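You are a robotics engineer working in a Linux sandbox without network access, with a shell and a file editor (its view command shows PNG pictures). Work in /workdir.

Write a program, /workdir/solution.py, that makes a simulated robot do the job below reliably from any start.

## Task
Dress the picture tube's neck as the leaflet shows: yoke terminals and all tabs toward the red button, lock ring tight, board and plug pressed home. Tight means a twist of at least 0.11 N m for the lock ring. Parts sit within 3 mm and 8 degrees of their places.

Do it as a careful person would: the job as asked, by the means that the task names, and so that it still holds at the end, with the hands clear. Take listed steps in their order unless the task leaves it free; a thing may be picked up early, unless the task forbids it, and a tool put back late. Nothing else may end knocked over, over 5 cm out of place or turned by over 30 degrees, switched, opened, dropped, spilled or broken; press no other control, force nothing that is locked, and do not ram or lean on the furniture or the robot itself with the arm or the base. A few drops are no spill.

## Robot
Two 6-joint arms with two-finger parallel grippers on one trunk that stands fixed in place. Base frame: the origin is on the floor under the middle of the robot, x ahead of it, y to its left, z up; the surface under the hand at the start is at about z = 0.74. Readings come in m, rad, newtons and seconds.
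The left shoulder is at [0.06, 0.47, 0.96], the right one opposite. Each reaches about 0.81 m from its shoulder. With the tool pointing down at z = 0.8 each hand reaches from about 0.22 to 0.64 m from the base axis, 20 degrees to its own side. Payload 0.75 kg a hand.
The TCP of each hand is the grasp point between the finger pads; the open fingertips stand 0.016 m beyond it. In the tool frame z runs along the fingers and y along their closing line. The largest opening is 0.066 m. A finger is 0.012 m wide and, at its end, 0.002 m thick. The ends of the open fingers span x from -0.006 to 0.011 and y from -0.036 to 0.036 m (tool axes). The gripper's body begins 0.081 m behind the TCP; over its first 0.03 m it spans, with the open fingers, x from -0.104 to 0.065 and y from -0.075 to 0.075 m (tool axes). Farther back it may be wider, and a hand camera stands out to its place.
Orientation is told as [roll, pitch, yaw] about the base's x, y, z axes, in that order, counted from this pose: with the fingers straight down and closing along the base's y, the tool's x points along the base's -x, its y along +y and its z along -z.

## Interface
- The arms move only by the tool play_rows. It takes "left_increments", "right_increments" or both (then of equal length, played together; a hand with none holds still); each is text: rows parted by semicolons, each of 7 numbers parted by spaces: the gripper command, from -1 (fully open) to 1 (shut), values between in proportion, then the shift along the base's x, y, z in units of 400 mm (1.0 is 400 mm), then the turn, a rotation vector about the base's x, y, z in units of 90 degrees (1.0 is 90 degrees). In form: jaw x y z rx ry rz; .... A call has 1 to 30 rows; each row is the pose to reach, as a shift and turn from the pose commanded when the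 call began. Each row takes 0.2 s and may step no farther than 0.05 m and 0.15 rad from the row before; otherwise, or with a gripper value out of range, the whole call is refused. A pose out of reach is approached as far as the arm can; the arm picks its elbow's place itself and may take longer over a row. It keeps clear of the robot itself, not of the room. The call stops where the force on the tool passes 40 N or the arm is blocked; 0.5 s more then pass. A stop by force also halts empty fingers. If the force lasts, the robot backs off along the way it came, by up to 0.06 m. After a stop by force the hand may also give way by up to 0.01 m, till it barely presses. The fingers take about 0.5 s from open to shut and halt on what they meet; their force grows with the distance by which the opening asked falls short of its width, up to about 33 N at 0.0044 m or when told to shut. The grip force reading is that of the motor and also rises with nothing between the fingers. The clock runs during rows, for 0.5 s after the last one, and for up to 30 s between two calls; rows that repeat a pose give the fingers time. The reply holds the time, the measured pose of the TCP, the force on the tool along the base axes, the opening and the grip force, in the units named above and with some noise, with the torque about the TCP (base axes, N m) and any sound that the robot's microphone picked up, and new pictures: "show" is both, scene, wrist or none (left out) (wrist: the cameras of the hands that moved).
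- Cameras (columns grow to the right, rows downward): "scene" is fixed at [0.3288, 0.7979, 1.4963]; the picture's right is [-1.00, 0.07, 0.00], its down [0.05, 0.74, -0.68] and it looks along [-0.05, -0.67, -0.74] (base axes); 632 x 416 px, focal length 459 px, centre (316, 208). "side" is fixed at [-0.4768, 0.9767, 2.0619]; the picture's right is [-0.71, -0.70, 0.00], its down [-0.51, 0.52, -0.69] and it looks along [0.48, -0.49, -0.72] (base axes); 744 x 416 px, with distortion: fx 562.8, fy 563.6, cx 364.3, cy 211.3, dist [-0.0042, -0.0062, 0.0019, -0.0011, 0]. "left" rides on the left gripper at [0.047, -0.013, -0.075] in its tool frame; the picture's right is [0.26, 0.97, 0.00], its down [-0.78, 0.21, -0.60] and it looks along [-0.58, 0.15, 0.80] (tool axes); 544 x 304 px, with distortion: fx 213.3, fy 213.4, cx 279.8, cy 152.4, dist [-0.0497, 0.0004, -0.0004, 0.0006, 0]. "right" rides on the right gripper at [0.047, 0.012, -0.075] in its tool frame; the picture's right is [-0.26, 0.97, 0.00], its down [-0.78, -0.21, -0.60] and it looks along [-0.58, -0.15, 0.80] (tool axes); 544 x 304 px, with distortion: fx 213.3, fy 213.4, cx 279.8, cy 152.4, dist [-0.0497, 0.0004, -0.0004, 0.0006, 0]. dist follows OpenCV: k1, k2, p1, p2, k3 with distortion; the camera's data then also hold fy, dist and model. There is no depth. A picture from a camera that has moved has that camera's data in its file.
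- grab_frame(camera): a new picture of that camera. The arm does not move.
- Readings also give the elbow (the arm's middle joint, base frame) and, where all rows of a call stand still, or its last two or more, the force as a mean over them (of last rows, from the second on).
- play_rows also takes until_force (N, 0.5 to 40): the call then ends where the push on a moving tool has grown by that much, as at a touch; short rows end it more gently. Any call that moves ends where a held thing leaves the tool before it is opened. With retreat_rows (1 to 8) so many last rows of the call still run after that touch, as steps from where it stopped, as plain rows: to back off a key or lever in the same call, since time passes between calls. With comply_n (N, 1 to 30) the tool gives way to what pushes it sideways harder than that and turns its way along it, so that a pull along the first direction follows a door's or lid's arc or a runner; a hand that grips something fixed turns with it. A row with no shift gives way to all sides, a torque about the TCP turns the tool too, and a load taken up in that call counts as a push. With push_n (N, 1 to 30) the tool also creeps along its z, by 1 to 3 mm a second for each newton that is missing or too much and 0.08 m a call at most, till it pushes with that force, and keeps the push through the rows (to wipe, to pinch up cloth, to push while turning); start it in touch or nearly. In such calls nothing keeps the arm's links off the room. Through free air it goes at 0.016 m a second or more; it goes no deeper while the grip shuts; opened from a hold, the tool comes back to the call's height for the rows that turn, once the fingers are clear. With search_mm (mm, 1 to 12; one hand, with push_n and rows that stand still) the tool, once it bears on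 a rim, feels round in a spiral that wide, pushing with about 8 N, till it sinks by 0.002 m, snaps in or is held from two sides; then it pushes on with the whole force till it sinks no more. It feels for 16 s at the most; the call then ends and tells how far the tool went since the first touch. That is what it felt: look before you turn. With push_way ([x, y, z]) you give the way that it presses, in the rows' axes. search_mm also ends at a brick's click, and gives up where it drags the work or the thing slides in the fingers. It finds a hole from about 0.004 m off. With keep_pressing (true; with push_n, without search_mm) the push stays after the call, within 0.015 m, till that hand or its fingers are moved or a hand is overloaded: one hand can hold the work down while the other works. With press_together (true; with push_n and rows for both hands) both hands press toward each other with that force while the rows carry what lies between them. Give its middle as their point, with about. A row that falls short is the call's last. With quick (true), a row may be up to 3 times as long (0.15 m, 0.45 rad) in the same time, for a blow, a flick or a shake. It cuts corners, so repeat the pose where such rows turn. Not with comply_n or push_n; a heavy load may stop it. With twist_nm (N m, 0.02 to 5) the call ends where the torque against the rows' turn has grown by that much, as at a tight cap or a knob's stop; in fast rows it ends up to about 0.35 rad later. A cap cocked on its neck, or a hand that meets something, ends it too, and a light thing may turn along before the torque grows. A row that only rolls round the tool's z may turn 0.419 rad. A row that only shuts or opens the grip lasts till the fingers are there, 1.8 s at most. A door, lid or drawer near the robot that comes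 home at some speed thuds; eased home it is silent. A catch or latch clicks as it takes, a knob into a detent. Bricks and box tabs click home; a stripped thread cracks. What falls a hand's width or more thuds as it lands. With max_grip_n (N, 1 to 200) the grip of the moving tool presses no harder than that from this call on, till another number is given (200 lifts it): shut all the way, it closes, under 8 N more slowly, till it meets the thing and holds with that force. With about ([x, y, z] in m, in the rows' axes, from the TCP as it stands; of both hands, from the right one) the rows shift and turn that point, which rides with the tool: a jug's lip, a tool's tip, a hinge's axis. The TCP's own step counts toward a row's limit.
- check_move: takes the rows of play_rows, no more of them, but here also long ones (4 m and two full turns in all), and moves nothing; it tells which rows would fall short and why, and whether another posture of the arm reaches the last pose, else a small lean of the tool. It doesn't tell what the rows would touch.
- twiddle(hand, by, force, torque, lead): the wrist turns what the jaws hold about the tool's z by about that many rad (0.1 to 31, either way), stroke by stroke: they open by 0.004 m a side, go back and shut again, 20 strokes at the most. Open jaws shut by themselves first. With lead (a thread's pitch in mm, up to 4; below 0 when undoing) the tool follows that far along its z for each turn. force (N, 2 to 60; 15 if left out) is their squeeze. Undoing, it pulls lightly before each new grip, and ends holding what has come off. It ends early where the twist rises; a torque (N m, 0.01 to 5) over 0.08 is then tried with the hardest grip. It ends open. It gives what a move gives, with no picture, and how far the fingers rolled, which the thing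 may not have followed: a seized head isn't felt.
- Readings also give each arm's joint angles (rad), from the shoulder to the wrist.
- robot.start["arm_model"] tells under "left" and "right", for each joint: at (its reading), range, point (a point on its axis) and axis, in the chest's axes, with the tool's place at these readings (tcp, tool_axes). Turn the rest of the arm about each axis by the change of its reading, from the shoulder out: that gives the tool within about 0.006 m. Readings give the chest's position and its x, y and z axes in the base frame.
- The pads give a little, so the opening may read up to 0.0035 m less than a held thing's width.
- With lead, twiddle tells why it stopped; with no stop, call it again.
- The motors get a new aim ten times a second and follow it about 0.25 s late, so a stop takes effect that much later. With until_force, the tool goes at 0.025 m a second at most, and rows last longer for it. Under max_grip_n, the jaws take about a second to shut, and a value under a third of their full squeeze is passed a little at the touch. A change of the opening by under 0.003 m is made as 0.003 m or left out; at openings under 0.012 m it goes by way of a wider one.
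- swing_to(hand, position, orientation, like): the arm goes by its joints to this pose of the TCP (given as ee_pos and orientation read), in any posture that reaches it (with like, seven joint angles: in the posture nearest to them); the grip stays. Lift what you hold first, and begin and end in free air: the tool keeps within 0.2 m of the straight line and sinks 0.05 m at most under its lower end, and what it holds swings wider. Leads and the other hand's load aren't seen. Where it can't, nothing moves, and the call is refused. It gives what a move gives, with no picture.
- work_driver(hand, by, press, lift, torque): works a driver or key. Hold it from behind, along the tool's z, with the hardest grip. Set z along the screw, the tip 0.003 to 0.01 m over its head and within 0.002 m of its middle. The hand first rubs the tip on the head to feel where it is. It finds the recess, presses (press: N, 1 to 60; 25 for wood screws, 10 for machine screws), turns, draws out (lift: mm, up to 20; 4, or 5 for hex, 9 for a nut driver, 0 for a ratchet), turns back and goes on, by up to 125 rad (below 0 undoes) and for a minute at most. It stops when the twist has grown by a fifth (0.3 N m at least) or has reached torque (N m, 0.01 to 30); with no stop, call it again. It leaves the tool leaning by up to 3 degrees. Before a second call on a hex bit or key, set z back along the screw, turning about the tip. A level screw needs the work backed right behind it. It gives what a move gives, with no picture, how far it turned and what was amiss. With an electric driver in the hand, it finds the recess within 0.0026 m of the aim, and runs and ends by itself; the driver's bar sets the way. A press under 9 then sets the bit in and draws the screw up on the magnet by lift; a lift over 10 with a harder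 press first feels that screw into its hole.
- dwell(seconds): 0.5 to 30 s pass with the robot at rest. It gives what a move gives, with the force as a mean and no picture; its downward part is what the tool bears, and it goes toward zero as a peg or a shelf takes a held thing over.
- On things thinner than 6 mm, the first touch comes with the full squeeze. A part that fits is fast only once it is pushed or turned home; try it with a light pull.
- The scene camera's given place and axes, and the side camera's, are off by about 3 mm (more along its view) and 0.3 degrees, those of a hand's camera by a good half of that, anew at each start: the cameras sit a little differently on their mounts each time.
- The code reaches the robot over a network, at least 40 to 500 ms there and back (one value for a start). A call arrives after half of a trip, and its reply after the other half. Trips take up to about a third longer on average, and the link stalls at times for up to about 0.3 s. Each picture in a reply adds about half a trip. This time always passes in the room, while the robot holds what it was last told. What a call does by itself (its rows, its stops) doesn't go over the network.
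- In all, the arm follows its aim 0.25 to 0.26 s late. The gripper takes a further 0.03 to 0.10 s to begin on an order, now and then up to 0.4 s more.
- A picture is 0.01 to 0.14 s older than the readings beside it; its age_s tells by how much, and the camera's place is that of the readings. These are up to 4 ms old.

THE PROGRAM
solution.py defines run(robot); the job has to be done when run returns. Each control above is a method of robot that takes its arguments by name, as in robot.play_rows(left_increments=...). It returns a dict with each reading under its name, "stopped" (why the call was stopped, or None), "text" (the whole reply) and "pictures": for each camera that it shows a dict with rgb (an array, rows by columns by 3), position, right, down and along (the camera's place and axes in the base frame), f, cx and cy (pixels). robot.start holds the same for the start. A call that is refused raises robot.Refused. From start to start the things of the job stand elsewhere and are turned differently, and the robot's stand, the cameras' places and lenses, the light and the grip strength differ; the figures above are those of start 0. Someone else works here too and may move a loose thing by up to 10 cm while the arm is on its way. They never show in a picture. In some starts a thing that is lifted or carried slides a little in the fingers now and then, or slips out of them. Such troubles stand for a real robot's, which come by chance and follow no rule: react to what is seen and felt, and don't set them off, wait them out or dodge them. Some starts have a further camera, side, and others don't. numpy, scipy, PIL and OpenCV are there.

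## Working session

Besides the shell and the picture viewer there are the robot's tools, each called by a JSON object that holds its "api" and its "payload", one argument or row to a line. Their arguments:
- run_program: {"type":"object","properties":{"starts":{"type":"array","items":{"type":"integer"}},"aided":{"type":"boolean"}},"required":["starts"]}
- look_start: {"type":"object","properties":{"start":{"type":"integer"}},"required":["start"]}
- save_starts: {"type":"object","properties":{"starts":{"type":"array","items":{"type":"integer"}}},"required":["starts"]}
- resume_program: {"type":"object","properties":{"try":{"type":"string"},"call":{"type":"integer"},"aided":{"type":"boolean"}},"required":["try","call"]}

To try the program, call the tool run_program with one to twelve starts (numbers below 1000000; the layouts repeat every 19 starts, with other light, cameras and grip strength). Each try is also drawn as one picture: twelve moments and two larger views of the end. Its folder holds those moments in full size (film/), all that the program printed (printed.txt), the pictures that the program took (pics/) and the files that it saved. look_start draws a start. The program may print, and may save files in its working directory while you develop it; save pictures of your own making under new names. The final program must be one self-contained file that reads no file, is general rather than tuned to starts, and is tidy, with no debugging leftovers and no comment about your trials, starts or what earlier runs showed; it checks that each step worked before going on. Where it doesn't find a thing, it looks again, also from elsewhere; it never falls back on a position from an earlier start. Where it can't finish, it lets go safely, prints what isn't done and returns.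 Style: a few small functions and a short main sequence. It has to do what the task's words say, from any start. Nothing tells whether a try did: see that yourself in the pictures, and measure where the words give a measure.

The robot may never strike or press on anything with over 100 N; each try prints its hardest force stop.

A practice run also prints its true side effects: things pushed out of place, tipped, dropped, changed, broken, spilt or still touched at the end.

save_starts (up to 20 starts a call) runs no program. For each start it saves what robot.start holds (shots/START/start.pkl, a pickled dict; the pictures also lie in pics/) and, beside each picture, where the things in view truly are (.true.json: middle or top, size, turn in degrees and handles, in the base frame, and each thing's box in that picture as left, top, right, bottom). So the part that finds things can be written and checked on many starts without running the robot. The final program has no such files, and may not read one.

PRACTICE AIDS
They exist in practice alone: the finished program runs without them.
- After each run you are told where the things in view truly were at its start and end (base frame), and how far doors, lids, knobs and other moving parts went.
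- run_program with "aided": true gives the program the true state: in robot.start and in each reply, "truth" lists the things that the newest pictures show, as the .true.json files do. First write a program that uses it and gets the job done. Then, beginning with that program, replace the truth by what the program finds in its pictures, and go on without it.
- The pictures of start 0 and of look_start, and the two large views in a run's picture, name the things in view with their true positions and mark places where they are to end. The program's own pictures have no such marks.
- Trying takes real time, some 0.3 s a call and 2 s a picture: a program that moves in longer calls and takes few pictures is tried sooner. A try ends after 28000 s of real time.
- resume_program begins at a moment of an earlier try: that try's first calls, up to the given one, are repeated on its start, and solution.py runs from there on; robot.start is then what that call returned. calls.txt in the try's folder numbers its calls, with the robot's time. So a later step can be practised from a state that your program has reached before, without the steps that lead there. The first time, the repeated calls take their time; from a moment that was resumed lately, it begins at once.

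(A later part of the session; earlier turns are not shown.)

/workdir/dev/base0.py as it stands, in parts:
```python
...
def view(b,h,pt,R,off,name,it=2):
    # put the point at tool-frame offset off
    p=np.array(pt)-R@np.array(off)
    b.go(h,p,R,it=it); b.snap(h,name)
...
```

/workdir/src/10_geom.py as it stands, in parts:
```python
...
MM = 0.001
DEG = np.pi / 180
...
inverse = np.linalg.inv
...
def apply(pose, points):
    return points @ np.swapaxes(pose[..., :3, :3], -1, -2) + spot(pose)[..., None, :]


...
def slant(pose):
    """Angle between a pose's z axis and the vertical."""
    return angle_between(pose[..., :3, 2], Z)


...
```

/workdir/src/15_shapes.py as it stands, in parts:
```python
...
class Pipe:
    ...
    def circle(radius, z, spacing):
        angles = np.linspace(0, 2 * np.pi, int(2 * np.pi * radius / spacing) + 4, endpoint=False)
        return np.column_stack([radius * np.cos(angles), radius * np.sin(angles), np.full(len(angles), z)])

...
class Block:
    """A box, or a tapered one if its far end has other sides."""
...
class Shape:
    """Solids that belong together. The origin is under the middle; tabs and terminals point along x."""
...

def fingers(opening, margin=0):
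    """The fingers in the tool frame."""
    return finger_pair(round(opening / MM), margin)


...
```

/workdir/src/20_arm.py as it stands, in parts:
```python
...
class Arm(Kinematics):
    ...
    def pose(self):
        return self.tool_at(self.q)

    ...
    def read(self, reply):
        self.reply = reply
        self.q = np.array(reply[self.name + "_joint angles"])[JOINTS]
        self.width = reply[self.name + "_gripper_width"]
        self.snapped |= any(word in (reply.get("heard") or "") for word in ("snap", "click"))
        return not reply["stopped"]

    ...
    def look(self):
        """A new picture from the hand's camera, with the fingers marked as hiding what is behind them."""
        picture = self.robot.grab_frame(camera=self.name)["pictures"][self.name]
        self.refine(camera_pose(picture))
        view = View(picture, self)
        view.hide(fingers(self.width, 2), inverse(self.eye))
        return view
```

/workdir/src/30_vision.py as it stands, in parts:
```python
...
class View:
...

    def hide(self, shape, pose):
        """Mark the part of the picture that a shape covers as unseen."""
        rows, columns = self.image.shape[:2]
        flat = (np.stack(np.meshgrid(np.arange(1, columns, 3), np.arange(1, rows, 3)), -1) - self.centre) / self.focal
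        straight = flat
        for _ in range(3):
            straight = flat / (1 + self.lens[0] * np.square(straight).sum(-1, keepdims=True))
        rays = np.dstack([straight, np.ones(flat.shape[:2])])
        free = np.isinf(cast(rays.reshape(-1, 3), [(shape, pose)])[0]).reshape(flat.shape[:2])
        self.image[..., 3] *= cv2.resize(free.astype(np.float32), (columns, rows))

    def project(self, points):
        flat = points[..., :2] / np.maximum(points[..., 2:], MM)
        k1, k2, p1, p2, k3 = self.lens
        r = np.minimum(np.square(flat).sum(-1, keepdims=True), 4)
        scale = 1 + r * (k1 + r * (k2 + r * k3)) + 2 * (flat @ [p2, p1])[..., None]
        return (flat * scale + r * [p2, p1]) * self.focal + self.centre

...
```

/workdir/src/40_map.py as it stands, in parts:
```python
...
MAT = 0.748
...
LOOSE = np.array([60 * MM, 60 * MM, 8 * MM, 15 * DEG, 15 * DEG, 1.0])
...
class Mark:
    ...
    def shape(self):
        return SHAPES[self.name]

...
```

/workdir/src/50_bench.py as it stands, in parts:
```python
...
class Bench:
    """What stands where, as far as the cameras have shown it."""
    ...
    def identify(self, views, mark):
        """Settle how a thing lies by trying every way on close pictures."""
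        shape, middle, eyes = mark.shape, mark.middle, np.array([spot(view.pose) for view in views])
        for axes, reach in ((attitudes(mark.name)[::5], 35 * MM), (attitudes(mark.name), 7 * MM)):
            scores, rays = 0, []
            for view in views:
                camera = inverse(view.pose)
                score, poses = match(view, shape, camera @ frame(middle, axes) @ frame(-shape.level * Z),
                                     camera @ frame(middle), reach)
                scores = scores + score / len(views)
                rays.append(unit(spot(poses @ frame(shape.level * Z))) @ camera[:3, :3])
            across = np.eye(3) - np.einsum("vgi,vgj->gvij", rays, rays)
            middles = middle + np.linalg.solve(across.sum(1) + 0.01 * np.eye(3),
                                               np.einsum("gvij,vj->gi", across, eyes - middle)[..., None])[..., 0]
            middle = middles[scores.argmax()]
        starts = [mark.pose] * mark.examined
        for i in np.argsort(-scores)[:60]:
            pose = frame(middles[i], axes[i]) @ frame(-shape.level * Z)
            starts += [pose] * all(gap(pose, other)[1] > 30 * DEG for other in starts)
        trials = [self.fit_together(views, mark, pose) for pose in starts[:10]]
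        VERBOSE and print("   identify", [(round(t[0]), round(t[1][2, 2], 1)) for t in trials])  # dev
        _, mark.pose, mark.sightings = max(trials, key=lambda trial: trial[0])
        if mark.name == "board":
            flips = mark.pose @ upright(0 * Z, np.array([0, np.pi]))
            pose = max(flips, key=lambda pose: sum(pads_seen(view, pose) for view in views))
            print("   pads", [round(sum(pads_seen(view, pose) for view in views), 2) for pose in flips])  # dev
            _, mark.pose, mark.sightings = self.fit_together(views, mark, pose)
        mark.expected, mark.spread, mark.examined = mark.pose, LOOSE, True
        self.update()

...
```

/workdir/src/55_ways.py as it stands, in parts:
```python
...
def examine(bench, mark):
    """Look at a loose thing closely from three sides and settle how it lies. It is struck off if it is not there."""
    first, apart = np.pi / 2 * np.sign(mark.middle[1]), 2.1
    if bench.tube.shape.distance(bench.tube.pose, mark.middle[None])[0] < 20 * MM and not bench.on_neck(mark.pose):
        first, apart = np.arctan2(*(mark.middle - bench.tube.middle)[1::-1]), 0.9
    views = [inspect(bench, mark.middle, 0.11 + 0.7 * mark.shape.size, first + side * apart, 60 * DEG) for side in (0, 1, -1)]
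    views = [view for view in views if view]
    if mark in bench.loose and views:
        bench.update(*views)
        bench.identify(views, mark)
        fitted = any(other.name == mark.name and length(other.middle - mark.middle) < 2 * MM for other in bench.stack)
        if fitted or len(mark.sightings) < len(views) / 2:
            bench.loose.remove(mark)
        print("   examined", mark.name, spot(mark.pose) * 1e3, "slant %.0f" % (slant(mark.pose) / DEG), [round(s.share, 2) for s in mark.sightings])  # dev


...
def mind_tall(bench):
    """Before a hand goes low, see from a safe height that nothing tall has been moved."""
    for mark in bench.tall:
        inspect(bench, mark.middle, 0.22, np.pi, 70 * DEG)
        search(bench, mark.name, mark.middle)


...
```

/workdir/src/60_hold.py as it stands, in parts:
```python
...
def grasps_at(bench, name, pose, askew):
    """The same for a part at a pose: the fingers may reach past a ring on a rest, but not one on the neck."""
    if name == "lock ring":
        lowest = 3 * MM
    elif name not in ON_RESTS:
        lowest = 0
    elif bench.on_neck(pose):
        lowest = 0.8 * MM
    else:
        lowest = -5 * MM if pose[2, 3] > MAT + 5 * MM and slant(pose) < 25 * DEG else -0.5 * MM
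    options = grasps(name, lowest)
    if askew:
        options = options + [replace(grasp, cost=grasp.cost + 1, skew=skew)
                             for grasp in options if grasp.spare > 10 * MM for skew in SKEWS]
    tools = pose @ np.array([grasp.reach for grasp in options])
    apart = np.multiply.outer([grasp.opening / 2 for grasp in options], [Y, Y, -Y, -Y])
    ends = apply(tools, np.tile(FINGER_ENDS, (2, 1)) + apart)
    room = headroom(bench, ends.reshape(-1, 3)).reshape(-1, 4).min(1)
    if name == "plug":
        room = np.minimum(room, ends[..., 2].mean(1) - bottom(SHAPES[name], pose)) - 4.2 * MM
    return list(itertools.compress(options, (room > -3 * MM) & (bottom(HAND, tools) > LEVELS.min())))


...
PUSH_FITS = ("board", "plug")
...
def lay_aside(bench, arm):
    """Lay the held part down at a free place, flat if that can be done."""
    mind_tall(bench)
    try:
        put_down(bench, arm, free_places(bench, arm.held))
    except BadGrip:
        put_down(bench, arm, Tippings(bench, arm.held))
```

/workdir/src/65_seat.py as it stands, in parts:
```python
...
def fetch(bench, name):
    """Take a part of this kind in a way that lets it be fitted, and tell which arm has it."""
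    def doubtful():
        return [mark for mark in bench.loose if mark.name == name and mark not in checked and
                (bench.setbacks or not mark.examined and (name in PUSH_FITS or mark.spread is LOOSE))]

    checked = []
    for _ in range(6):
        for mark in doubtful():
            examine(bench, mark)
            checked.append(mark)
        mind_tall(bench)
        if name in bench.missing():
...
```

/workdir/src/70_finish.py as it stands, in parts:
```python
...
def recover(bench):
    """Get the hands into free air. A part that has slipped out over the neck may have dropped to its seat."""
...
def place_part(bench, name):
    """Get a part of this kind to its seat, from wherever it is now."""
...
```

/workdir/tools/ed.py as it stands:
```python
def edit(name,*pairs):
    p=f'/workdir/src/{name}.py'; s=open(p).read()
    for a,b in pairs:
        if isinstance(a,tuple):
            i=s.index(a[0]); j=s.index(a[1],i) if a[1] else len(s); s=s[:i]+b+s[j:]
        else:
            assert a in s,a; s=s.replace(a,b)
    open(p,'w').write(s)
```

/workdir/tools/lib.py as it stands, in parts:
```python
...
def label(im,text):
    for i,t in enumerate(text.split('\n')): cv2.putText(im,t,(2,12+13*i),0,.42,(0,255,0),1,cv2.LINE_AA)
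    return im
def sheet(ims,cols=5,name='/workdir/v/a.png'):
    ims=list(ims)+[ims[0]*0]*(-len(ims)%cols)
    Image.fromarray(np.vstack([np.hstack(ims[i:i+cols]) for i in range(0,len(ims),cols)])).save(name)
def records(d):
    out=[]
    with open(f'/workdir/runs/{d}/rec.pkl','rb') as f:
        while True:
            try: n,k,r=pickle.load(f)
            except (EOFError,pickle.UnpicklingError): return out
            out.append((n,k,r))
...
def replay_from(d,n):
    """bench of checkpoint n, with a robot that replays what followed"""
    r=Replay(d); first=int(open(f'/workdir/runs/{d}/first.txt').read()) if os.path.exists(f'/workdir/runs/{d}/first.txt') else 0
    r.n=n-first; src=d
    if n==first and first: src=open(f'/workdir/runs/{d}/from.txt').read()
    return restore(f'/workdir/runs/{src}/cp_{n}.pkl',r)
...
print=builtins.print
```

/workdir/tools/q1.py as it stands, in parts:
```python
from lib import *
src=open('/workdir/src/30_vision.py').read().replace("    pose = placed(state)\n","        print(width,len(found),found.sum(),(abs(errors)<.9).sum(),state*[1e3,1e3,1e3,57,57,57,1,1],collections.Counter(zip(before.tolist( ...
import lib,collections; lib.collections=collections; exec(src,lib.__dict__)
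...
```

{"api": "run_program", "payload": {
  "starts": [209,212,215,216],
  "aided": true
}}

```text
start 209: the program ran to its end; ended at 1714 s after 794 calls; force stops 0; side effects: pt card on the floor; picture: runs/062_start209/film.png
truly, at the start (base frame, m): rubber cushion middle [0.335, 0.31, 0.759], turned -90.0 degrees; deflection yoke middle [0.467, 0.372, 0.791], turned -158.0 degrees; magnet ring middle [0.415, -0.16, 0.758], turned -90.0 degrees; magnet ring middle [0.34, 0.39, 0.758], turned 90.0 degrees; spacer ring middle [0.42, 0.465, 0.757], turned -90.0 degrees; magnet ring middle [0.33, -0.085, 0.758], turned -90.0 degrees; magnet ring middle [0.33, 0.465, 0.758], turned -90.0 degrees; spacer ring middle [0.335, -0.01, 0.757], turned -90.0 degrees; magnet ring middle [0.34, -0.16, 0.758], turned 90.0 degrees; magnet ring middle [0.415, -0.085, 0.758], turned -90.0 degrees; lock ring middle [0.436, 0.011, 0.754], turned -136.0 degrees; neck board middle [0.505, -0.03, 0.76], turned -90.0 degrees; spark gap plug middle [0.378, -0.146, 0.754], turned 138.0 degrees; picture tube middle [0.425, 0.15, 0.841], turned -90.0 degrees; tube job board middle [0.49, 0.15, 0.752], turned -90.0 degrees; tube leaflet middle [0.651, 0.15, 0.881], turned -90.0 degrees
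truly, at the end (base frame, m): rubber cushion middle [0.426, 0.15, 0.821], turned -105.0 degrees; deflection yoke middle [0.467, 0.372, 0.791], turned -158.0 degrees; magnet ring middle [0.415, -0.16, 0.758], turned -90.0 degrees; magnet ring middle [0.34, 0.39, 0.758], turned 90.0 degrees; spacer ring middle [0.42, 0.465, 0.757], turned -90.0 degrees; magnet ring middle [0.33, -0.085, 0.758], turned -90.0 degrees; magnet ring middle [0.331, 0.465, 0.758], turned -89.0 degrees; spacer ring middle [0.335, -0.01, 0.757], turned -90.0 degrees; magnet ring middle [0.34, -0.16, 0.758], turned 90.0 degrees; magnet ring middle [0.415, -0.085, 0.758], turned -90.0 degrees; lock ring middle [0.436, 0.011, 0.754], turned -136.0 degrees; spark gap plug middle [0.378, -0.146, 0.754], turned 138.0 degrees; pocket torch middle [0.335, -0.535, 0.787], turned -86.0 degrees; valve carton middle [0.265, -0.535, 0.778], turned -86.0 degrees; screen cloth middle [0.543, -0.636, 0.76], its own corners [[0.427, -0.591, 0.741], [0.474, -0.71, 0.741], [0.608, -0.653, 0.741], [0.555, -0.535, 0.741]], 20% lying open
end [('cushion', True, 4), ('board', False, 2)]

start 212: the program ran to its end; ended at 1365 s after 644 calls; force stops 0; side effects: none; picture: runs/062_start212/film.png
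truly, at the start (base frame, m): rubber cushion middle [0.285, 0.16, 0.759], turned -90.0 degrees; deflection yoke middle [0.41, 0.234, 0.791], turned -5.0 degrees; magnet ring middle [0.365, -0.31, 0.758], turned -90.0 degrees; magnet ring middle [0.29, 0.24, 0.758], turned 90.0 degrees; spacer ring middle [0.37, 0.315, 0.757], turned -90.0 degrees; magnet ring middle [0.28, -0.235, 0.758], turned -90.0 degrees; magnet ring middle [0.28, 0.315, 0.758], turned -90.0 degrees; spacer ring middle [0.285, -0.16, 0.757], turned -90.0 degrees; magnet ring middle [0.29, -0.31, 0.758], turned 90.0 degrees; magnet ring middle [0.365, -0.235, 0.758], turned -90.0 degrees; lock ring middle [0.253, -0.091, 0.754], turned -145.0 degrees; neck board middle [0.428, -0.135, 0.76], turned -94.0 degrees; spark gap plug middle [0.357, -0.357, 0.754], turned 158.0 degrees; picture tube middle [0.375, 0.0, 0.841], turned -90.0 degrees; tube job board middle [0.44, 0.0, 0.752], turned -90.0 degrees; tube leaflet middle [0.601, 0.0, 0.881], turned -90.0 degrees
truly, at the end (base frame, m): rubber cushion middle [0.374, 0.0, 0.821], turned -2.0 degrees; deflection yoke middle [0.41, 0.233, 0.791], turned -5.0 degrees; magnet ring middle [0.365, -0.31, 0.758], turned -90.0 degrees; magnet ring middle [0.29, 0.239, 0.758], turned 89.0 degrees; spacer ring middle [0.37, 0.315, 0.757], turned -90.0 degrees; magnet ring middle [0.28, -0.235, 0.758], turned -90.0 degrees; magnet ring middle [0.28, 0.315, 0.758], turned -90.0 degrees; spacer ring middle [0.285, -0.16, 0.757], turned -90.0 degrees; magnet ring middle [0.29, -0.31, 0.758], turned 90.0 degrees; magnet ring middle [0.365, -0.235, 0.758], turned -90.0 degrees; lock ring middle [0.253, -0.091, 0.754], turned -145.0 degrees; neck board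 middle [0.375, 0.0, 0.935], turned -90.0 degrees; spark gap plug middle [0.357, -0.357, 0.754], turned 158.0 degrees; pocket torch middle [0.285, -0.685, 0.787], turned -86.0 degrees; valve carton middle [0.215, -0.685, 0.778], turned -86.0 degrees
end [('cushion', True, 2), ('board', True, 3)]

start 215: the program ran to its end; ended at 1581 s after 700 calls; force stops 0; side effects: pt card is still touched; picture: runs/062_start215/film.png
truly, at the start (base frame, m): rubber cushion middle [0.285, 0.16, 0.759], turned -90.0 degrees; deflection yoke middle [0.446, 0.374, 0.789], turned 120.0 degrees; magnet ring middle [0.365, -0.31, 0.758], turned -90.0 degrees; magnet ring middle [0.29, 0.24, 0.758], turned 90.0 degrees; spacer ring middle [0.37, 0.315, 0.757], turned -90.0 degrees; magnet ring middle [0.28, -0.235, 0.758], turned -90.0 degrees; magnet ring middle [0.28, 0.315, 0.758], turned -90.0 degrees; spacer ring middle [0.285, -0.16, 0.757], turned -90.0 degrees; magnet ring middle [0.29, -0.31, 0.758], turned 90.0 degrees; magnet ring middle [0.365, -0.235, 0.758], turned -90.0 degrees; lock ring middle [0.253, -0.019, 0.754], turned -53.0 degrees; neck board middle [0.458, -0.21, 0.76], turned 41.0 degrees; spark gap plug middle [0.423, -0.344, 0.754], turned -179.0 degrees; picture tube middle [0.375, 0.0, 0.841], turned -90.0 degrees; tube job board middle [0.44, 0.0, 0.752], turned -90.0 degrees; tube leaflet middle [0.601, 0.0, 0.881], turned -90.0 degrees
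truly, at the end (base frame, m): rubber cushion middle [0.376, 0.0, 0.821], turned -154.0 degrees; deflection yoke middle [0.447, 0.375, 0.788], turned 121.0 degrees; magnet ring middle [0.365, -0.31, 0.758], turned -90.0 degrees; magnet ring middle [0.29, 0.24, 0.758], turned 90.0 degrees; spacer ring middle [0.37, 0.315, 0.757], turned -90.0 degrees; magnet ring middle [0.28, -0.235, 0.758], turned -90.0 degrees; magnet ring middle [0.28, 0.315, 0.758], turned -90.0 degrees; spacer ring middle [0.285, -0.16, 0.757], turned -90.0 degrees; magnet ring middle [0.29, -0.31, 0.758], turned 90.0 degrees; magnet ring middle [0.365, -0.235, 0.758], turned -90.0 degrees; lock ring middle [0.253, -0.019, 0.754], turned -53.0 degrees; neck board middle [0.191, -0.002, 0.771], turned -34.0 degrees; spark gap plug middle [0.423, -0.344, 0.754], turned -179.0 degrees; pocket torch middle [0.285, -0.685, 0.787], turned -86.0 degrees; valve carton middle [0.215, -0.685, 0.778], turned -86.0 degrees
end [('cushion', True, 4), ('board', False, 3)]

start 216: the program ran to its end; ended at 1503 s after 677 calls; force stops 0; side effects: none; picture: runs/062_start216/film.png
truly, at the start (base frame, m): rubber cushion middle [0.285, 0.31, 0.759], turned -90.0 degrees; deflection yoke middle [0.446, 0.496, 0.791], turned 65.0 degrees; magnet ring middle [0.365, -0.16, 0.758], turned -90.0 degrees; magnet ring middle [0.29, 0.39, 0.758], turned 90.0 degrees; spacer ring middle [0.37, 0.465, 0.757], turned -90.0 degrees; magnet ring middle [0.28, -0.085, 0.758], turned -90.0 degrees; magnet ring middle [0.28, 0.465, 0.758], turned -90.0 degrees; spacer ring middle [0.285, -0.01, 0.757], turned -90.0 degrees; magnet ring middle [0.29, -0.16, 0.758], turned 90.0 degrees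; magnet ring middle [0.365, -0.085, 0.758], turned -90.0 degrees; lock ring middle [0.347, -0.008, 0.754], turned -111.0 degrees; neck board middle [0.427, 0.007, 0.76], turned -47.0 degrees; spark gap plug middle [0.51, -0.155, 0.754], turned 178.0 degrees; picture tube middle [0.375, 0.15, 0.841], turned -90.0 degrees; tube job board middle [0.44, 0.15, 0.752], turned -90.0 degrees; tube leaflet middle [0.601, 0.15, 0.881], turned -90.0 degrees
truly, at the end (base frame, m): rubber cushion middle [0.374, 0.151, 0.821], turned -88.0 degrees; deflection yoke middle [0.446, 0.496, 0.791], turned 65.0 degrees; magnet ring middle [0.365, -0.16, 0.758], turned -90.0 degrees; magnet ring middle [0.29, 0.39, 0.758], turned 90.0 degrees; spacer ring middle [0.37, 0.465, 0.757], turned -90.0 degrees; magnet ring middle [0.28, -0.085, 0.758], turned -90.0 degrees; magnet ring middle [0.28, 0.465, 0.758], turned -90.0 degrees; spacer ring middle [0.285, -0.01, 0.757], turned -90.0 degrees; magnet ring middle [0.29, -0.16, 0.758], turned 90.0 degrees; magnet ring middle [0.365, -0.085, 0.758], turned -90.0 degrees; lock ring middle [0.347, -0.008, 0.754], turned -111.0 degrees; neck board middle [0.374, 0.15, 0.935], turned -89.0 degrees; spark gap plug middle [0.51, -0.155, 0.754], turned 178.0 degrees; pocket torch middle [0.285, -0.535, 0.787], turned -86.0 degrees; valve carton middle [0.215, -0.535, 0.778], turned -86.0 degrees; screen cloth middle [0.493, -0.636, 0.76], its own corners [[0.377, -0.591, 0.741], [0.424, -0.71, 0.741], [0.558, -0.653, 0.741], [0.504, -0.535, 0.741]], 20% lying open
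end [('cushion', True, 1), ('board', True, 2)]
```

```bash
cd /workdir; for s in 209 212 215 216; do echo "== $s"; awk '/checkpoint/{p=1} p' runs/062_start$s/log.txt | grep -E "DROPPED|setback:|lost|RESULT|examined|^cushion|^board|width|tipping|found" | sed 's/np.float64//g' | cut -c1-135; done
```

```text
== 209
cushion left cost 0.83 lean 40 True [ 0.96  0.43  2.38 -1.29  0.73  2.59] cpu 74 148.1
   width 0.0448 0.055 1.8 [-0.41 -0.13 -0.37 -0.09  0.    0.04]
DROPPED cushion from [340. 275. 810.] -> [('rubber cu', (0.335, 0.275, 0.751), -90.0, 0)]
DROPPED cushion from [357. 199. 895.] -> []
  setback: the cushion is not seen to sit right.
   examined cushion [462.17 123.5  800.6 ] slant 67 []
   found cushion 0.56 [339.16 275.96 756.  ] -2.1886786594588995e-15
   examined cushion [340.39 273.71 748.28] slant 0 [(0.85), (0.86), (0.82)]
   examined cushion [340.54 273.77 747.99] slant 1 [(0.85), (0.85), (0.84)]
cushion left cost 1.11 lean 8 True [ 0.65  0.47  2.02  0.06  0.79 -2.82] cpu 175 359.7
   width 0.008 0.0087 25.2 [-0.27 -0.38  0.29  0.1   0.08  0.15]
   examined cushion [341.67 308.75 756.64] slant 0 [(0.68), (0.85), (0.82)]
   examined cushion [341.82 308.6  756.55] slant 0 [(0.69), (0.85), (0.81)]
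cushion left cost 0.99 lean 40 True [ 0.95  0.48  2.27 -1.08  0.82  2.55] cpu 209 467.1
   width 0.0458 0.055 0.5 [-0.24 -1.53 -0.03  0.33 -0.02  0.16]
  setback: the cushion has slipped out of the fingers.
   found cushion 0.62 [339.14 301.93 756.  ] 8.162398729058525e-16
   examined cushion [339.11 301.61 756.85] slant 0 [(0.73), (0.81), (0.84)]
   examined cushion [339.14 301.72 756.49] slant 0 [(0.76), (0.84), (0.82)]
cushion left cost 0.91 lean 40 True [ 0.98  0.46  2.33 -1.2   0.77  2.57] cpu 240 559.3
   width 0.0472 0.055 1.1 [ 0.34 -0.42 -0.07  0.08  0.01 -0.13]
DROPPED cushion from [359. 227. 847.] -> [('rubber cu', (0.354, 0.232, 0.763), 135.0, 28)]
  setback: the cushion is not seen to sit right.
   examined cushion [465.14 120.11 802.39] slant 90 []
   found cushion 0.49 [356.31 238.73 778.05] 134.62604167637434
   examined cushion [360.25 229.31 760.78] slant 30 [(0.75), (0.7), (0.66)]
   examined cushion [360.01 229.51 761.56] slant 29 [(0.74), (0.77), (0.73)]
cushion left cost 1.10 lean 16 True [0.56 0.36 2.2  0.28 0.37 2.82] cpu 325 758.2
   lost blue ring 0.0
  setback: the cushion is not where it was.
   examined cushion [359.92 229.34 760.42] slant 29 [(0.69), (0.71), (0.75)]
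cushion left cost 1.17 lean 16 True [ 0.53  0.41  2.53 -0.75 -0.57 -0.3 ] cpu 361 827.3
   width 0.008 0.0087 25.3 [ 0.46  0.39 -0.65 -0.19  0.14 -0.07]
   examined cushion [343.24 462.42 760.85] slant 1 [(0.74), (0.82), (0.8)]
   examined cushion [343.31 462.41 761.13] slant 1 [(0.74), (0.85), (0.77)]
cushion left cost 0.76 lean 48 True [-0.34  0.63  1.98  0.5   1.27 -2.83] cpu 393 938.7
   width 0.0474 0.055 1.4 [ 0.63 -0.08 -0.01 -0.13  0.13  0.21]
   found blue ring 0.69 [342.6  463.48 756.  ] 179.99999999994273
RESULT ('cushion', True, 4)
   examined board [507.28 -31.84 748.98] slant 1 [(0.67), (0.86), (0.79)]
board right cost 0.22 lean 23 True [ 0.86  1.09  0.8  -0.33  1.05  1.05] cpu 432 1044.8
   width 0.0448 0.046 24.9 [-1.38  2.04 -0.77 -0.54 -0.15  0.27]
   examined board [267.23  46.27 747.52] slant 0 [(0.86), (0.72), (0.73)]
board left cost 0.02 lean 15 True [ 1.07  0.82  1.32  0.12  1.24 -2.71] cpu 463 1144.2
   width 0.045 0.046 24.8 [ 0.3   0.91 -1.32 -0.05  0.04 -0.03]
DROPPED board from [346.  65. 955.] -> [('neck boar', (0.337, 0.049, 0.763), 109.0, 29)]
  setback: the left arm was stopped: the held thing left the tool.
   found board 0.5 [337.75  46.38 748.  ] 19.999999999997776
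   examined board [345.73  48.86 751.99] slant 29 [(0.74), (0.76), (0.73)]
   examined board [345.75  49.13 751.71] slant 29 [(0.74), (0.65), (0.78)]
board left cost 0.20 lean 8 False [ 1.14  0.77  1.45 -0.49  0.95  1.71] cpu 519 1271.0
   width 0.045 0.046 25.1 [-0.13  0.23 -0.15 -0.03 -0.01  0.03]
DROPPED board from [ 372.   91. 1008.] -> [('neck boar', (0.315, -0.154, 0.012), -64.0, 0)]
  setback: the left arm was stopped: the held thing left the tool.
  lost: the board is nowhere to be seen
RESULT ('board', False, 2)
== 212
cushion left cost 1.25 lean 32 True [ 0.73  0.72  1.62  0.42  1.3  -2.57] cpu 76 146.5
   width 0.0473 0.055 1.5 [-0.09 -0.32 -1.2  -0.13 -0.03 -0.16]
DROPPED cushion from [410.  91. 959.] -> []
DROPPED cushion from [401.  19. 995.] -> []
  setback: the cushion is not seen to sit right.
   examined cushion [410.61  -7.43 810.03] slant 90 []
   found cushion 0.54 [369.91 129.27 756.  ] -1.3274424303436283e-15
   examined cushion [374.71 124.29 748.35] slant 0 [(0.92), (0.89), (0.97)]
   examined cushion [374.73 124.2  748.17] slant 0 [(0.91), (0.92), (0.98)]
cushion left cost 1.25 lean 8 True [ 0.83  0.61  1.73 -0.15  0.78  1.26] cpu 153 347.3
   width 0.0077 0.0087 32.8 [-0.15 -0.86 -0.78  0.29 -0.02 -0.05]
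   examined cushion [287.34 158.5  756.8 ] slant 1 [(0.63), (0.76), (0.66)]
   examined cushion [287.47 158.63 756.67] slant 1 [(0.64), (0.72), (0.7)]
cushion left cost 1.40 lean 32 True [ 0.72  0.72  1.62  0.42  1.3  -2.57] cpu 179 444.0
   width 0.0472 0.055 0.8 [ 0.45  0.04  0.17  0.05 -0.02  0.06]
DROPPED cushion from [ 366.   23. 1013.] -> [('rubber cu', (0.272, 0.187, 0.756), 171.0, 170)]
  setback: the cushion is not seen to sit right.
   examined cushion [402.12  -9.28 817.37] slant 67 []
   found cushion 0.62 [275.84 187.04 756.  ] 2.80078576339551e-16
   examined cushion [273.58 184.14 751.95] slant 10 [(0.62), (0.58), (0.65)]
cushion left cost 1.60 lean 16 True [ 0.86  0.49  1.95 -0.01  0.85  2.67] cpu 235 593.8
   width 0.0078 0.0087 33.0 [ 1.43 -0.22 -0.17 -0.07  0.4  -0.15]
   examined cushion [287.62 156.88 755.68] slant 1 [(0.6), (0.68), (0.61)]
   examined cushion [287.59 156.86 755.88] slant 1 [(0.6), (0.63), (0.66)]
cushion left cost 1.20 lean 32 True [ 0.73  0.73  1.59  0.4   1.32 -2.6 ] cpu 259 684.9
   width 0.0475 0.055 1.0 [-0.36  0.03  0.15  0.11 -0.09 -0.01]
RESULT ('cushion', True, 2)
   examined board [ 427.77 -140.24  748.64] slant 0 [(0.78), (0.79), (0.74)]
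board right cost 0.05 lean 8 True [ 0.69  0.69  1.54  0.2   0.79 -0.85] cpu 290 792.1
   width 0.0448 0.046 33.3 [ 1.03  0.42 -0.91 -0.19  0.22  0.28]
DROPPED board from [447. -66. 981.] -> [('neck boar', (0.495, -0.027, 0.767), 11.0, 132)]
  setback: the right arm was stopped: the held thing left the tool.
   found board 0.34 [489.18 -33.56 748.  ] 19.999999999997783
   examined board [486.09 -33.35 775.18] slant 133 [(0.94), (0.99), (0.95)]
   examined board [486.24 -33.2  775.45] slant 133 [(0.9), (0.96), (0.99)]
   tipping 8.699174652209066 368.654287821
board right cost 8.70 lean 150 True [ 0.83  1.02  0.88 -0.13  0.99  0.78] cpu 369 961.4
   width 0.0448 0.046 32.8 [-0.41 -0.33 -0.67  0.07 -0.03 -0.02]
  setback: the right arm finds no free way.
   lost board 0.13661763302227378
   found board 0.57 [ 440.95 -182.3   748.  ] -99.99999999998124
   examined board [ 440.47 -182.55  748.01] slant 1 [(0.82), (0.77), (0.82)]
board right cost 0.18 lean 15 True [ 0.71  0.79  1.36 -0.13  1.14  2.43] cpu 418 1119.9
   width 0.0448 0.046 33.2 [ 0.55  0.24 -1.01 -0.1   0.13 -0.2 ]
DROPPED board from [ 449. -168.  831.] -> [('neck boar', (0.448, -0.164, 0.76), -180.0, 0)]
  setback: the right arm was stopped: the held thing left the tool.
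   found board 0.47 [ 448.09 -168.09  748.  ] -4.905406242409029e-16
   examined board [ 448.07 -167.81  747.63] slant 1 [(0.75), (0.82), (0.82)]
   examined board [ 447.9  -167.86  747.86] slant 1 [(0.77), (0.82), (0.83)]
board right cost 0.12 lean 8 True [ 0.68  0.68  1.56 -0.04  0.77  0.8 ] cpu 476 1254.8
   width 0.0448 0.046 33.0 [-0.37  0.54 -0.21 -0.12 -0.17 -0.1 ]
RESULT ('board', True, 3)
== 215
   examined cushion [281.65 159.35 757.31] slant 1 [(0.55), (0.81), (0.57)]
cushion left cost 0.51 lean 40 True [ 0.69  0.75  1.65  0.51  1.27 -2.56] cpu 84 191.2
   width 0.0473 0.055 1.3 [-0.91  0.05 -0.07  0.14 -0.18  0.32]
DROPPED cushion from [389. 135. 935.] -> []
DROPPED cushion from [ 408.   30. 1006.] -> []
  setback: the cushion is not seen to sit right.
   examined cushion [377.22  20.46 855.53] slant 90 []
   found cushion 0.6 [298.43 164.63 756.  ] 3.5104532165555452e-15
   examined cushion [299.41 164.56 753.66] slant 10 [(0.5), (0.73), (0.73)]
   examined cushion [299.39 164.5  753.58] slant 10 [(0.65), (0.73), (0.69)]
cushion left cost 1.31 lean 40 True [ 0.59  0.85  1.54  0.61  1.43 -2.57] cpu 144 409.7
   width 0.0532 0.055 31.9 [-0.74  0.52 -0.59 -0.12  0.    0.1 ]
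  setback: the cushion has slipped out of the fingers.
   found cushion 0.52 [304.36 169.73 756.  ] 3.894750521328127e-15
   examined cushion [305.11 167.74 753.36] slant 10 [(0.65), (0.74), (0.71)]
   examined cushion [304.97 167.66 753.26] slant 10 [(0.68), (0.8), (0.72)]
cushion left cost 1.36 lean 32 True [ 0.64  0.8   1.55  0.48  1.36 -2.66] cpu 166 510.2
   width 0.0546 0.055 32.7 [ 1.31 -0.66 -3.83 -0.37  0.36 -0.32]
  setback: the cushion has slipped out of the fingers.
   found cushion 0.57 [312.27 172.84 756.  ] 8.762757172334314e-15
   examined cushion [311.82 170.7  753.6 ] slant 10 [(0.64), (0.77), (0.74)]
   examined cushion [311.67 170.62 753.92] slant 10 [(0.73), (0.84), (0.73)]
cushion left cost 1.33 lean 32 True [ 1.04  0.66  1.68 -0.38  1.11  2.31] cpu 189 604.8
   width 0.0473 0.055 1.3 [-0.01  0.52 -3.22 -0.02 -0.33  0.02]
DROPPED cushion from [338. 111. 855.] -> [('rubber cu', (0.34, 0.111, 0.76), -111.0, 20)]
  setback: the cushion is not seen to sit right.
   examined cushion [393.85  -5.01 821.87] slant 45 []
   found cushion 0.64 [336.86 108.9  756.  ] 2.2406455783289787e-14
   examined cushion [336.44 109.36 758.66] slant 21 [(0.71), (0.65), (0.67)]
   examined cushion [336.24 109.54 758.74] slant 21 [(0.72), (0.65), (0.73)]
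cushion left cost 1.54 lean 32 True [ 1.06  0.63  1.7  -0.47  0.82  2.41] cpu 250 825.9
   width 0.0471 0.055 1.9 [-0.67  0.24 -0.38  0.05 -0.12  0.25]
RESULT ('cushion', True, 4)
   examined board [ 452.13 -211.04  748.42] slant 0 [(0.68), (0.79), (0.88)]
board right cost 0.08 lean 8 True [ 0.55  0.69  1.55  0.14  0.89 -1.81] cpu 282 933.9
   width 0.0449 0.046 32.6 [-1.18  0.66 -0.25 -0.18 -0.11  0.16]
DROPPED board from [ 468. -157.  864.] -> [('neck boar', (0.475, -0.157, 0.76), -1.0, 0)]
  setback: the right arm was stopped: the held thing left the tool.
   found board 0.42 [ 469.03 -158.21  748.  ] 79.99999999998349
   examined board [ 468.98 -157.67  748.82] slant 1 [(0.8), (0.75), (0.79)]
   examined board [ 468.95 -157.7   748.68] slant 0 [(0.78), (0.65), (0.81)]
board right cost 0.56 lean 0 False [ 0.67  0.8   1.33 -0.02  0.98 -2.43] cpu 337 1075.0
   width 0.0449 0.046 33.3 [-0.03  0.48 -0.52 -0.16 -0.12 -0.14]
DROPPED board from [ 367.   -1. 1002.] -> [('neck boar', (0.19, -0.003, 0.771), -32.0, 84)]
  setback: the right arm was stopped: the held thing left the tool.
  setback: the board is not seen to sit right.
   lost board 0.0692697803943777
  lost: the board is nowhere to be seen
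RESULT ('board', False, 3)
== 216
cushion left cost 0.51 lean 40 True [ 0.25  0.55  2.09  0.59  1.09 -2.73] cpu 74 160.5
   width 0.0462 0.055 0.9 [-0.34 -0.2  -0.08  0.16  0.03  0.28]
DROPPED cushion from [346. 319. 886.] -> [('rubber cu', (0.352, 0.33, 0.751), -54.0, 0)]
DROPPED cushion from [ 404.  193. 1006.] -> []
  setback: the cushion is not seen to sit right.
   examined cushion [380.81 137.31 822.83] slant 108 [(0.62)]
   found cushion 0.62 [346.98 331.05 756.  ] 7.491950812960152e-15
   examined cushion [349.3  330.46 748.43] slant 1 [(0.93), (0.9), (0.83)]
   examined cushion [349.19 330.33 748.55] slant 1 [(0.88), (0.9), (0.81)]
cushion left cost 0.66 lean 8 True [ 0.45  0.43  2.08 -0.11  0.71  2.39] cpu 175 373.1
   width 0.0073 0.0087 32.9 [-0.02  0.53  0.09  0.01 -0.18  0.06]
   examined cushion [281.33 311.79 756.84] slant 1 [(0.58), (0.7), (0.63)]
   examined cushion [281.35 311.8  756.6 ] slant 1 [(0.57), (0.7), (0.61)]
cushion left cost 0.56 lean 40 True [ 0.27  0.56  2.07  0.54  1.12 -2.75] cpu 206 491.7
   width 0.0479 0.055 2.9 [ 0.57 -0.12  0.18  0.02 -0.07 -0.08]
DROPPED cushion from [372. 150. 964.] -> [('rubber cu', (0.375, 0.151, 0.821), -89.0, 0)]
RESULT ('cushion', True, 1)
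   examined board [424.81   8.14 748.  ] slant 0 [(0.72), (0.72), (0.86)]
board left cost 0.02 lean 8 True [0.89 0.99 0.94 0.04 1.07 0.1 ] cpu 234 600.5
   width 0.0448 0.046 32.7 [-1.79 -0.94 -1.72  0.13 -0.57 -0.03]
DROPPED board from [395. 112. 974.] -> [('neck boar', (0.469, -0.037, 0.765), 110.0, 46)]
  setback: the left arm was stopped: the held thing left the tool.
   found board 0.42 [468.58 -42.57 748.  ] 39.999999999992205
   examined board [464.02 -29.18 756.16] slant 45 [(0.82), (0.66), (0.53)]
   examined board [463.65 -29.03 755.03] slant 45 [(0.79), (0.63), (0.59)]
board right cost 1.55 lean 45 True [0.8  1.12 0.66 0.03 1.32 2.06] cpu 314 817.3
   width 0.0448 0.046 33.1 [-1.33 -0.76 -3.13  0.08 -0.11 -0.17]
DROPPED board from [381. 120. 995.] -> [('neck boar', (0.468, -0.045, 0.762), -146.0, 151)]
  setback: the right arm was stopped: the held thing left the tool.
   found board 0.35 [466.06 -45.51 748.  ] 39.99999999999221
   examined board [468.87 -50.38 772.19] slant 152 [(0.99), (0.93), (0.94)]
   examined board [468.85 -50.45 772.87] slant 152 [(0.97), (0.94), (0.77)]
   tipping 6.886759857184644 434.620100225
board right cost 6.89 lean 143 True [ 0.86  1.18  0.58 -0.13  1.4  -1.25] cpu 435 1174.5
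   width 0.0448 0.046 33.3 [ 0.97 -1.93 -5.47  0.36  0.05 -0.04]
   lost board 0.14262298242662869
   found board 0.5 [ 426.71 -158.71  748.  ] 79.9999999999835
   examined board [ 427.08 -157.22  748.98] slant 7 [(0.68), (0.78), (0.85)]
board right cost 1.72 lean 45 True [ 0.95  0.63  1.96 -1.49  0.59  2.52] cpu 481 1321.4
   width 0.0448 0.046 33.2 [ 1.2   1.45 -0.76 -0.25  0.19 -0.03]
REFUSED swing_to it found no way there; nothing moved
RESULT ('board', True, 2)
```

```bash
cd /workdir/tools; grep -n "lost \|checkpoint" ../runs/062_start209/log.txt | head; grep -c "   lost " ../runs/059*/log.txt; python - <<'E'
from lib import *
R=records('062_start209')
print([(i,k['camera']) for i,(n,k,r) in enumerate(R) if n=='grab_frame' and 300<i<372 and k['camera']!='scene'])
E
awk '/DROPPED cushion from \[359/{p=1} p' ../runs/062_start209/log.txt | head -22 | cut -c1-120
```

```text
11:== checkpoint 63 cushion cpu 64
28:== checkpoint 133 after setback cpu 106
46:== checkpoint 221 after setback cpu 214
66:== checkpoint 300 after setback cpu 270
73:   lost blue ring 0.0
76:== checkpoint 350 after setback cpu 326
96:== checkpoint 437 board cpu 403
115:== checkpoint 525 after setback cpu 466
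129:== checkpoint 577 after setback cpu 528
../runs/059_start172/log.txt:0
../runs/059_start173/log.txt:0
../runs/059_start176/log.txt:0
../runs/059_start177/log.txt:3
../runs/059_start180/log.txt:0
../runs/059_start181/log.txt:0
../runs/059_start183/log.txt:0
../runs/059_start185/log.txt:0
../runs/059_start186/log.txt:0
[(304, 'left'), (308, 'left'), (312, 'left'), (315, 'left'), (317, 'left'), (319, 'left'), (322, 'left'), (326, 'left'), (329, 'left'), (332, 'left'), (336, 'left'), (339, 'left'), (342, 'left'), (350, 'left'), (354, 'left'), (357, 'left'), (361, 'left'), (364, 'left'), (371, 'left')]
DROPPED cushion from [359. 227. 847.] -> [('rubber cu', (0.354, 0.232, 0.763), 135.0, 28)]
   miss [-0.17  1.55  0.28  0.64 -0.15 -0.03] shift [-0.01 -0.38 -0.14]
   miss [-0.15  1.5   0.32  0.63 -0.16 -0.03] shift [-0.   -0.33 -0.06]
   down [1.33 1.04 0.32 0.   0.02 0.04] 5.0 [-0.7, 0.3, -0.8]
   shoulder 61 1.0
   shoulder 65 1.0
   shoulder 60 1.0
   shoulder 60 1.0
   shoulder 64 1.0
   shoulder 60 1.0
  setback: the cushion is not seen to sit right.
== checkpoint 300 after setback cpu 270
   examined cushion [465.14 120.11 802.39] slant 90 []
   found cushion 0.49 [356.31 238.73 778.05] 134.62604167637434
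   examined cushion [360.25 229.31 760.78] slant 30 [np.float64(0.75), np.float64(0.7), np.float64(0.66)]
   examined cushion [360.01 229.51 761.56] slant 29 [np.float64(0.74), np.float64(0.77), np.float64(0.73)]
   direct 5.118951207668388 ferry 1.1008909941480152 5 324.581932988
cushion left cost 1.10 lean 16 True [0.56 0.36 2.2  0.28 0.37 2.82] cpu 325 758.2
   lost blue ring 0.0
   mark [ 0.06 -0.04 -0.6  -0.27  0.75 -0.  ] False 0.7
  setback: the cushion is not where it was.
== checkpoint 350 after setback cpu 326
```

```bash
cd /workdir/tools; grep -B2 -A3 "   lost " ../runs/059_start177/log.txt | cut -c1-130; cat > lost.py <<'E'
from lib import *
b=replay_from('062_start209',300); ims=[]
_r=Bench.recheck
def recheck(bench,view,mark):
    was=mark in bench.loose; _r(bench,view,mark)
    if was and mark not in bench.loose or (mark.name=='cushion' and bench.robot.n>340):
        im=(255*np.clip(view.image[...,:3]/235,0,1)**.75)*(0.55+.45*view.image[...,3:])+(1-view.image[...,3:])*[0,0,60]; im=np.ascontiguousarray(im.astype(np.uint8))
        for p in view.project(apply(inverse(view.pose)@mark.pose,mark.shape.points)): cv2.circle(im,tuple(p.astype(int)),1,(255,255,0),-1)
        ims.append(label(np.ascontiguousarray(im[::-1,::-1]),f'{bench.robot.n} {mark.name}'))
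Bench.recheck=recheck
try: recover(b); place_part(b,'cushion')
except Exception as e: print(repr(e))
sheet(ims,2)
E
python lost.py | tail -3
```

```text
   found lock ring 0.52 [249.91 -21.52 748.  ] 6.7618516549209245e-16
   found plug 0.4 [ 416.91 -349.81  754.  ] 80.00692325911238
   lost lock ring 0.1329790446032563
   found lock ring 0.5 [248.39 -20.02 748.  ] 4.45167828879238e-16
   examined plug [ 417.51 -350.14  754.77] slant 90 [np.float64(0.81), np.float64(0.96), np.float64(0.87)]
survey cpu 75 [] [370.03  -1.16 748.13]
--
   grip [0.81] 1 0.81 [-0.08 -0.09 -0.86  1.98  2.4  -1.98] 0.0398
   grip [0.81 0.81] 2 0.81 [ 0.  0. -0. -0.  0.  0.] 0.0398
   lost lock ring 0.13161412852527501
   miss [ 0.85 -0.45  0.61  0.18  0.11  0.16] shift [-0.01  0.46 -0.1 ]
   miss [-0.59 -0.49  0.13  0.01  0.01  0.24] shift [ 0.21 -0.13  0.18]
   entered [-0.07 -0.7  -9.08 -1.11  0.96  0.8 ] share 0.58 tipped 1.6 [2.4, -2.9, -1.3]
--
   seated [ 0.26  0.2  -0.07] tilt 0.4 spin -0.5 [0.84 0.84]
== checkpoint 566 lock ring cpu 217
   lost plug 0.08865727359486482
   found lock ring 0.46 [247.81 -20.4  748.  ] -4.3435210723883985e-15
   examined lock ring [246.92 -18.97 748.59] slant 0 [np.float64(1.0), np.float64(0.93), np.float64(1.0)]
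lock ring right cost 0.65 lean 8 True [ 1.14  0.76  1.4   0.13  1.01 -2.11] cpu 240 1201.7
   lost blue ring 0.0
   mark [ 0.06 -0.04 -0.6  -0.27  0.75 -0.  ] False 0.7
Trouble('the cushion is not where it was')
```

View /workdir/v/a.png

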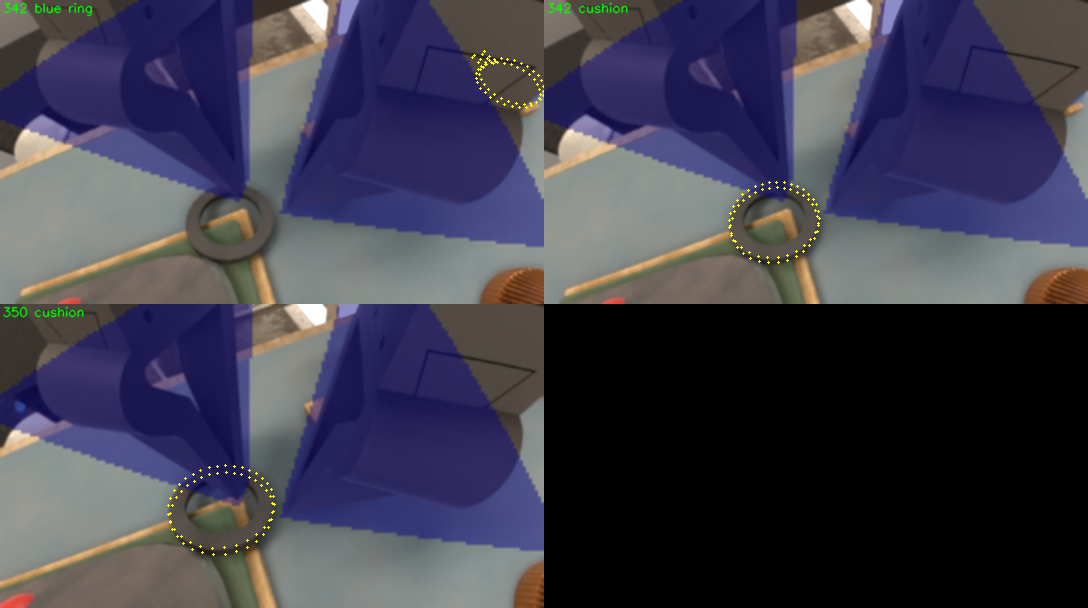

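```bash
cd /workdir; cat > /tmp/e1.py <<'E'
exec(open('/workdir/tools/ed.py').read())
edit('15_shapes',('''def fingers(opening, margin=0):''','''def knuckles(opening):
    """The roots of the fingers, which show in the corners of the hand camera's picture."""
    return Shape(*(Block("any", (-35, 36), (side * (opening / 2 / MM + 3), side * (opening / 2 / MM + 45)), (-81, -56), spacing=99)
                   for side in (-1, 1)))


def fingers(opening, margin=0):'''))
edit('20_arm',('''        view.hide(fingers(self.width, 2), inverse(self.eye))
''','''        view.hide([(shape, inverse(self.eye)) for shape in (fingers(self.width, 2), knuckles(self.width))])
'''))
edit('30_vision',('''    def hide(self, shape, pose):
        """Mark the part of the picture that a shape covers as unseen."""''','''    def hide(self, placed):
        """Mark the part of the picture that these (shape, pose) pairs cover as unseen."""'''),
('[(shape, pose)])[0]).reshape(flat.shape[:2])','placed)[0]).reshape(flat.shape[:2])'))
edit('50_bench',('starts = [mark.pose] * mark.examined','starts = [mark.pose]'),
('''        mark.expected, mark.spread, mark.examined = mark.pose, LOOSE, True
''','''        mark.expected, mark.spread = mark.pose, LOOSE
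'''))
edit('55_ways',('''    views = [view for view in views if view]
''','''    views, mark.examined = [view for view in views if view], True
'''))
edit('60_hold',('''        lowest = -5 * MM if pose[2, 3] > MAT + 5 * MM and slant(pose) < 25 * DEG else -0.5 * MM
''','''        on_rest = pose[2, 3] > MAT + 5 * MM and slant(pose) < (6 if name == "cushion" else 25) * DEG
        lowest = -5 * MM if on_rest else -0.5 * MM
'''))
edit('65_seat',(('''    def doubtful():''','''        mind_tall(bench)
        if name in'''),'''    def doubtful():
        return [mark for mark in bench.loose if mark.name == name and not mark.examined and
                (bench.setbacks or name in PUSH_FITS or mark.spread is LOOSE)]

    for mark in bench.loose:
        mark.examined &= not (bench.setbacks and mark.name == name)
    for _ in range(6):
        for mark in doubtful():
            examine(bench, mark)
'''))
E
python /tmp/e1.py; cd tools; python lost.py | tail -2; grep -n "hide(" *.py ../dev/*.py | head; (time python p2.py 0 1 2 3 4 5 6 7 8 9) > /tmp/p2a.txt 2>&1 & (python p2.py 10 11 12 13 14 15 16 17 18 > /tmp/p2b.txt 2>&1); wait; cat /tmp/p2a.txt /tmp/p2b.txt | cut -c1-260
```

```text
cushion left cost 1.08 lean 16 True [0.51 0.37 2.23 0.56 0.38 2.74] cpu 41 732.8
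End('call 327 play_rows')
sv.py:11:            arm=arms[k['camera']]; pic=decoded(r)['pictures'][arm.name]; arm.refine(camera_pose(pic)); v=View(pic,arm); v.hide(fingers(arm.width,2),inverse(arm.eye)); v.n=i; views.append(v)
sv3.py:10:            arm=[a for a in b.arms if a.name==k['camera']][0]; pic=decoded(rep)['pictures'][arm.name]; arm.refine(camera_pose(pic)); v=View(pic,arm); v.hide(fingers(arm.width,2),inverse(arm.eye)); views.append(b.observe(v))
t2.py:10:            v.hide(Shape(*(finger(OPEN,sd,1.5) for sd in(-1,1))),inverse(eye)); V.append(v)
t2.py:14:                a.q=a.backward(View(pic).given@inverse(eye),0); v=View(pic,a); v.hide(Shape(*(finger(OPEN,sd,1.5) for sd in(-1,1))),inverse(eye)); V.append(v)
start 0: | red ring 1.0 r lean 8 FERRY 7s | yellow ring 0.0 r lean 8 FERRY 12s | board 2.0 l lean 45 0s | plug 2.9 r lean 68 FERRY 6s
start 1: | yellow ring 1.1 r lean 40 1s | yellow ring 1.1 r lean 40 0s | board 1.9 l lean 38 0s | plug 0.8 r lean 83 0s
start 2: | blue ring 0.3 r lean 8 FERRY 9s | plug 2.8 r lean 75 FERRY 8s
start 3: | cushion 1.2 l lean 32 5s | plug 0.2 r lean 53 0s
start 4: | yellow ring 1.5 l lean 16 1s | plug 0.5 r lean 53 FERRY 4s
start 5: | cushion 1.6 l lean 8 5s | plug 0.2 r lean 53 0s
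start 6: | plug 0.2 r lean 53 0s
start 7: | red ring 1.8 r lean 40 1s | yellow ring 1.7 r lean 48 1s | plug 0.8 r lean 90 FERRY 7s
start 8: | cushion 1.6 l lean 8 5s | plug 0.4 r lean 60 0s
start 9: | cushion 1.6 l lean 8 3s | plug 0.5 r lean 83 0s

real	2m21.671s
user	2m20.687s
sys	0m0.155s
start 10: | cushion 1.6 l lean 8 6s | plug 0.9 r lean 60 0s
start 11: | cushion 1.5 l lean 24 7s | blue ring 0.5 r lean 16 FERRY 11s | plug 0.2 r lean 53 0s
start 12: | blue ring 0.0 l lean 8 FERRY 15s | plug 1.2 r lean 105 0s
start 13: | plug 0.2 r lean 53 0s
start 14: | cushion 1.0 l lean 40 7s | red ring 1.0 r lean 8 FERRY 11s | yellow ring 0.0 r lean 8 FERRY 14s | plug 1.3 r lean 75 FERRY 5s
start 15: | yellow ring 1.1 r lean 40 1s | yellow ring 1.0 r lean 40 1s | board 1.1 r lean 45 0s | plug 0.8 r lean 75 0s
start 16: | plug 0.4 r lean 60 0s
start 17: | cushion 1.0 l lean 40 8s | red ring 1.0 r lean 8 FERRY 8s | yellow ring 0.0 r lean 8 FERRY 12s | board 2.0 l lean 45 0s | plug 0.8 r lean 75 FERRY 5s
start 18: | cushion 1.5 l lean 24 4s | plug 2.1 r lean 113 22sTraceback (most recent call last):
  File "/workdir/tools/lost.py", line 13, in <module>
    sheet(ims,2)
    ~~~~~^^^^^^^
  File "/workdir/tools/lib.py", line 39, in sheet
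    ims=list(ims)+[ims[0]*0]*(-len(ims)%cols)
                   ~~~^^^
IndexError: list index out of range
```

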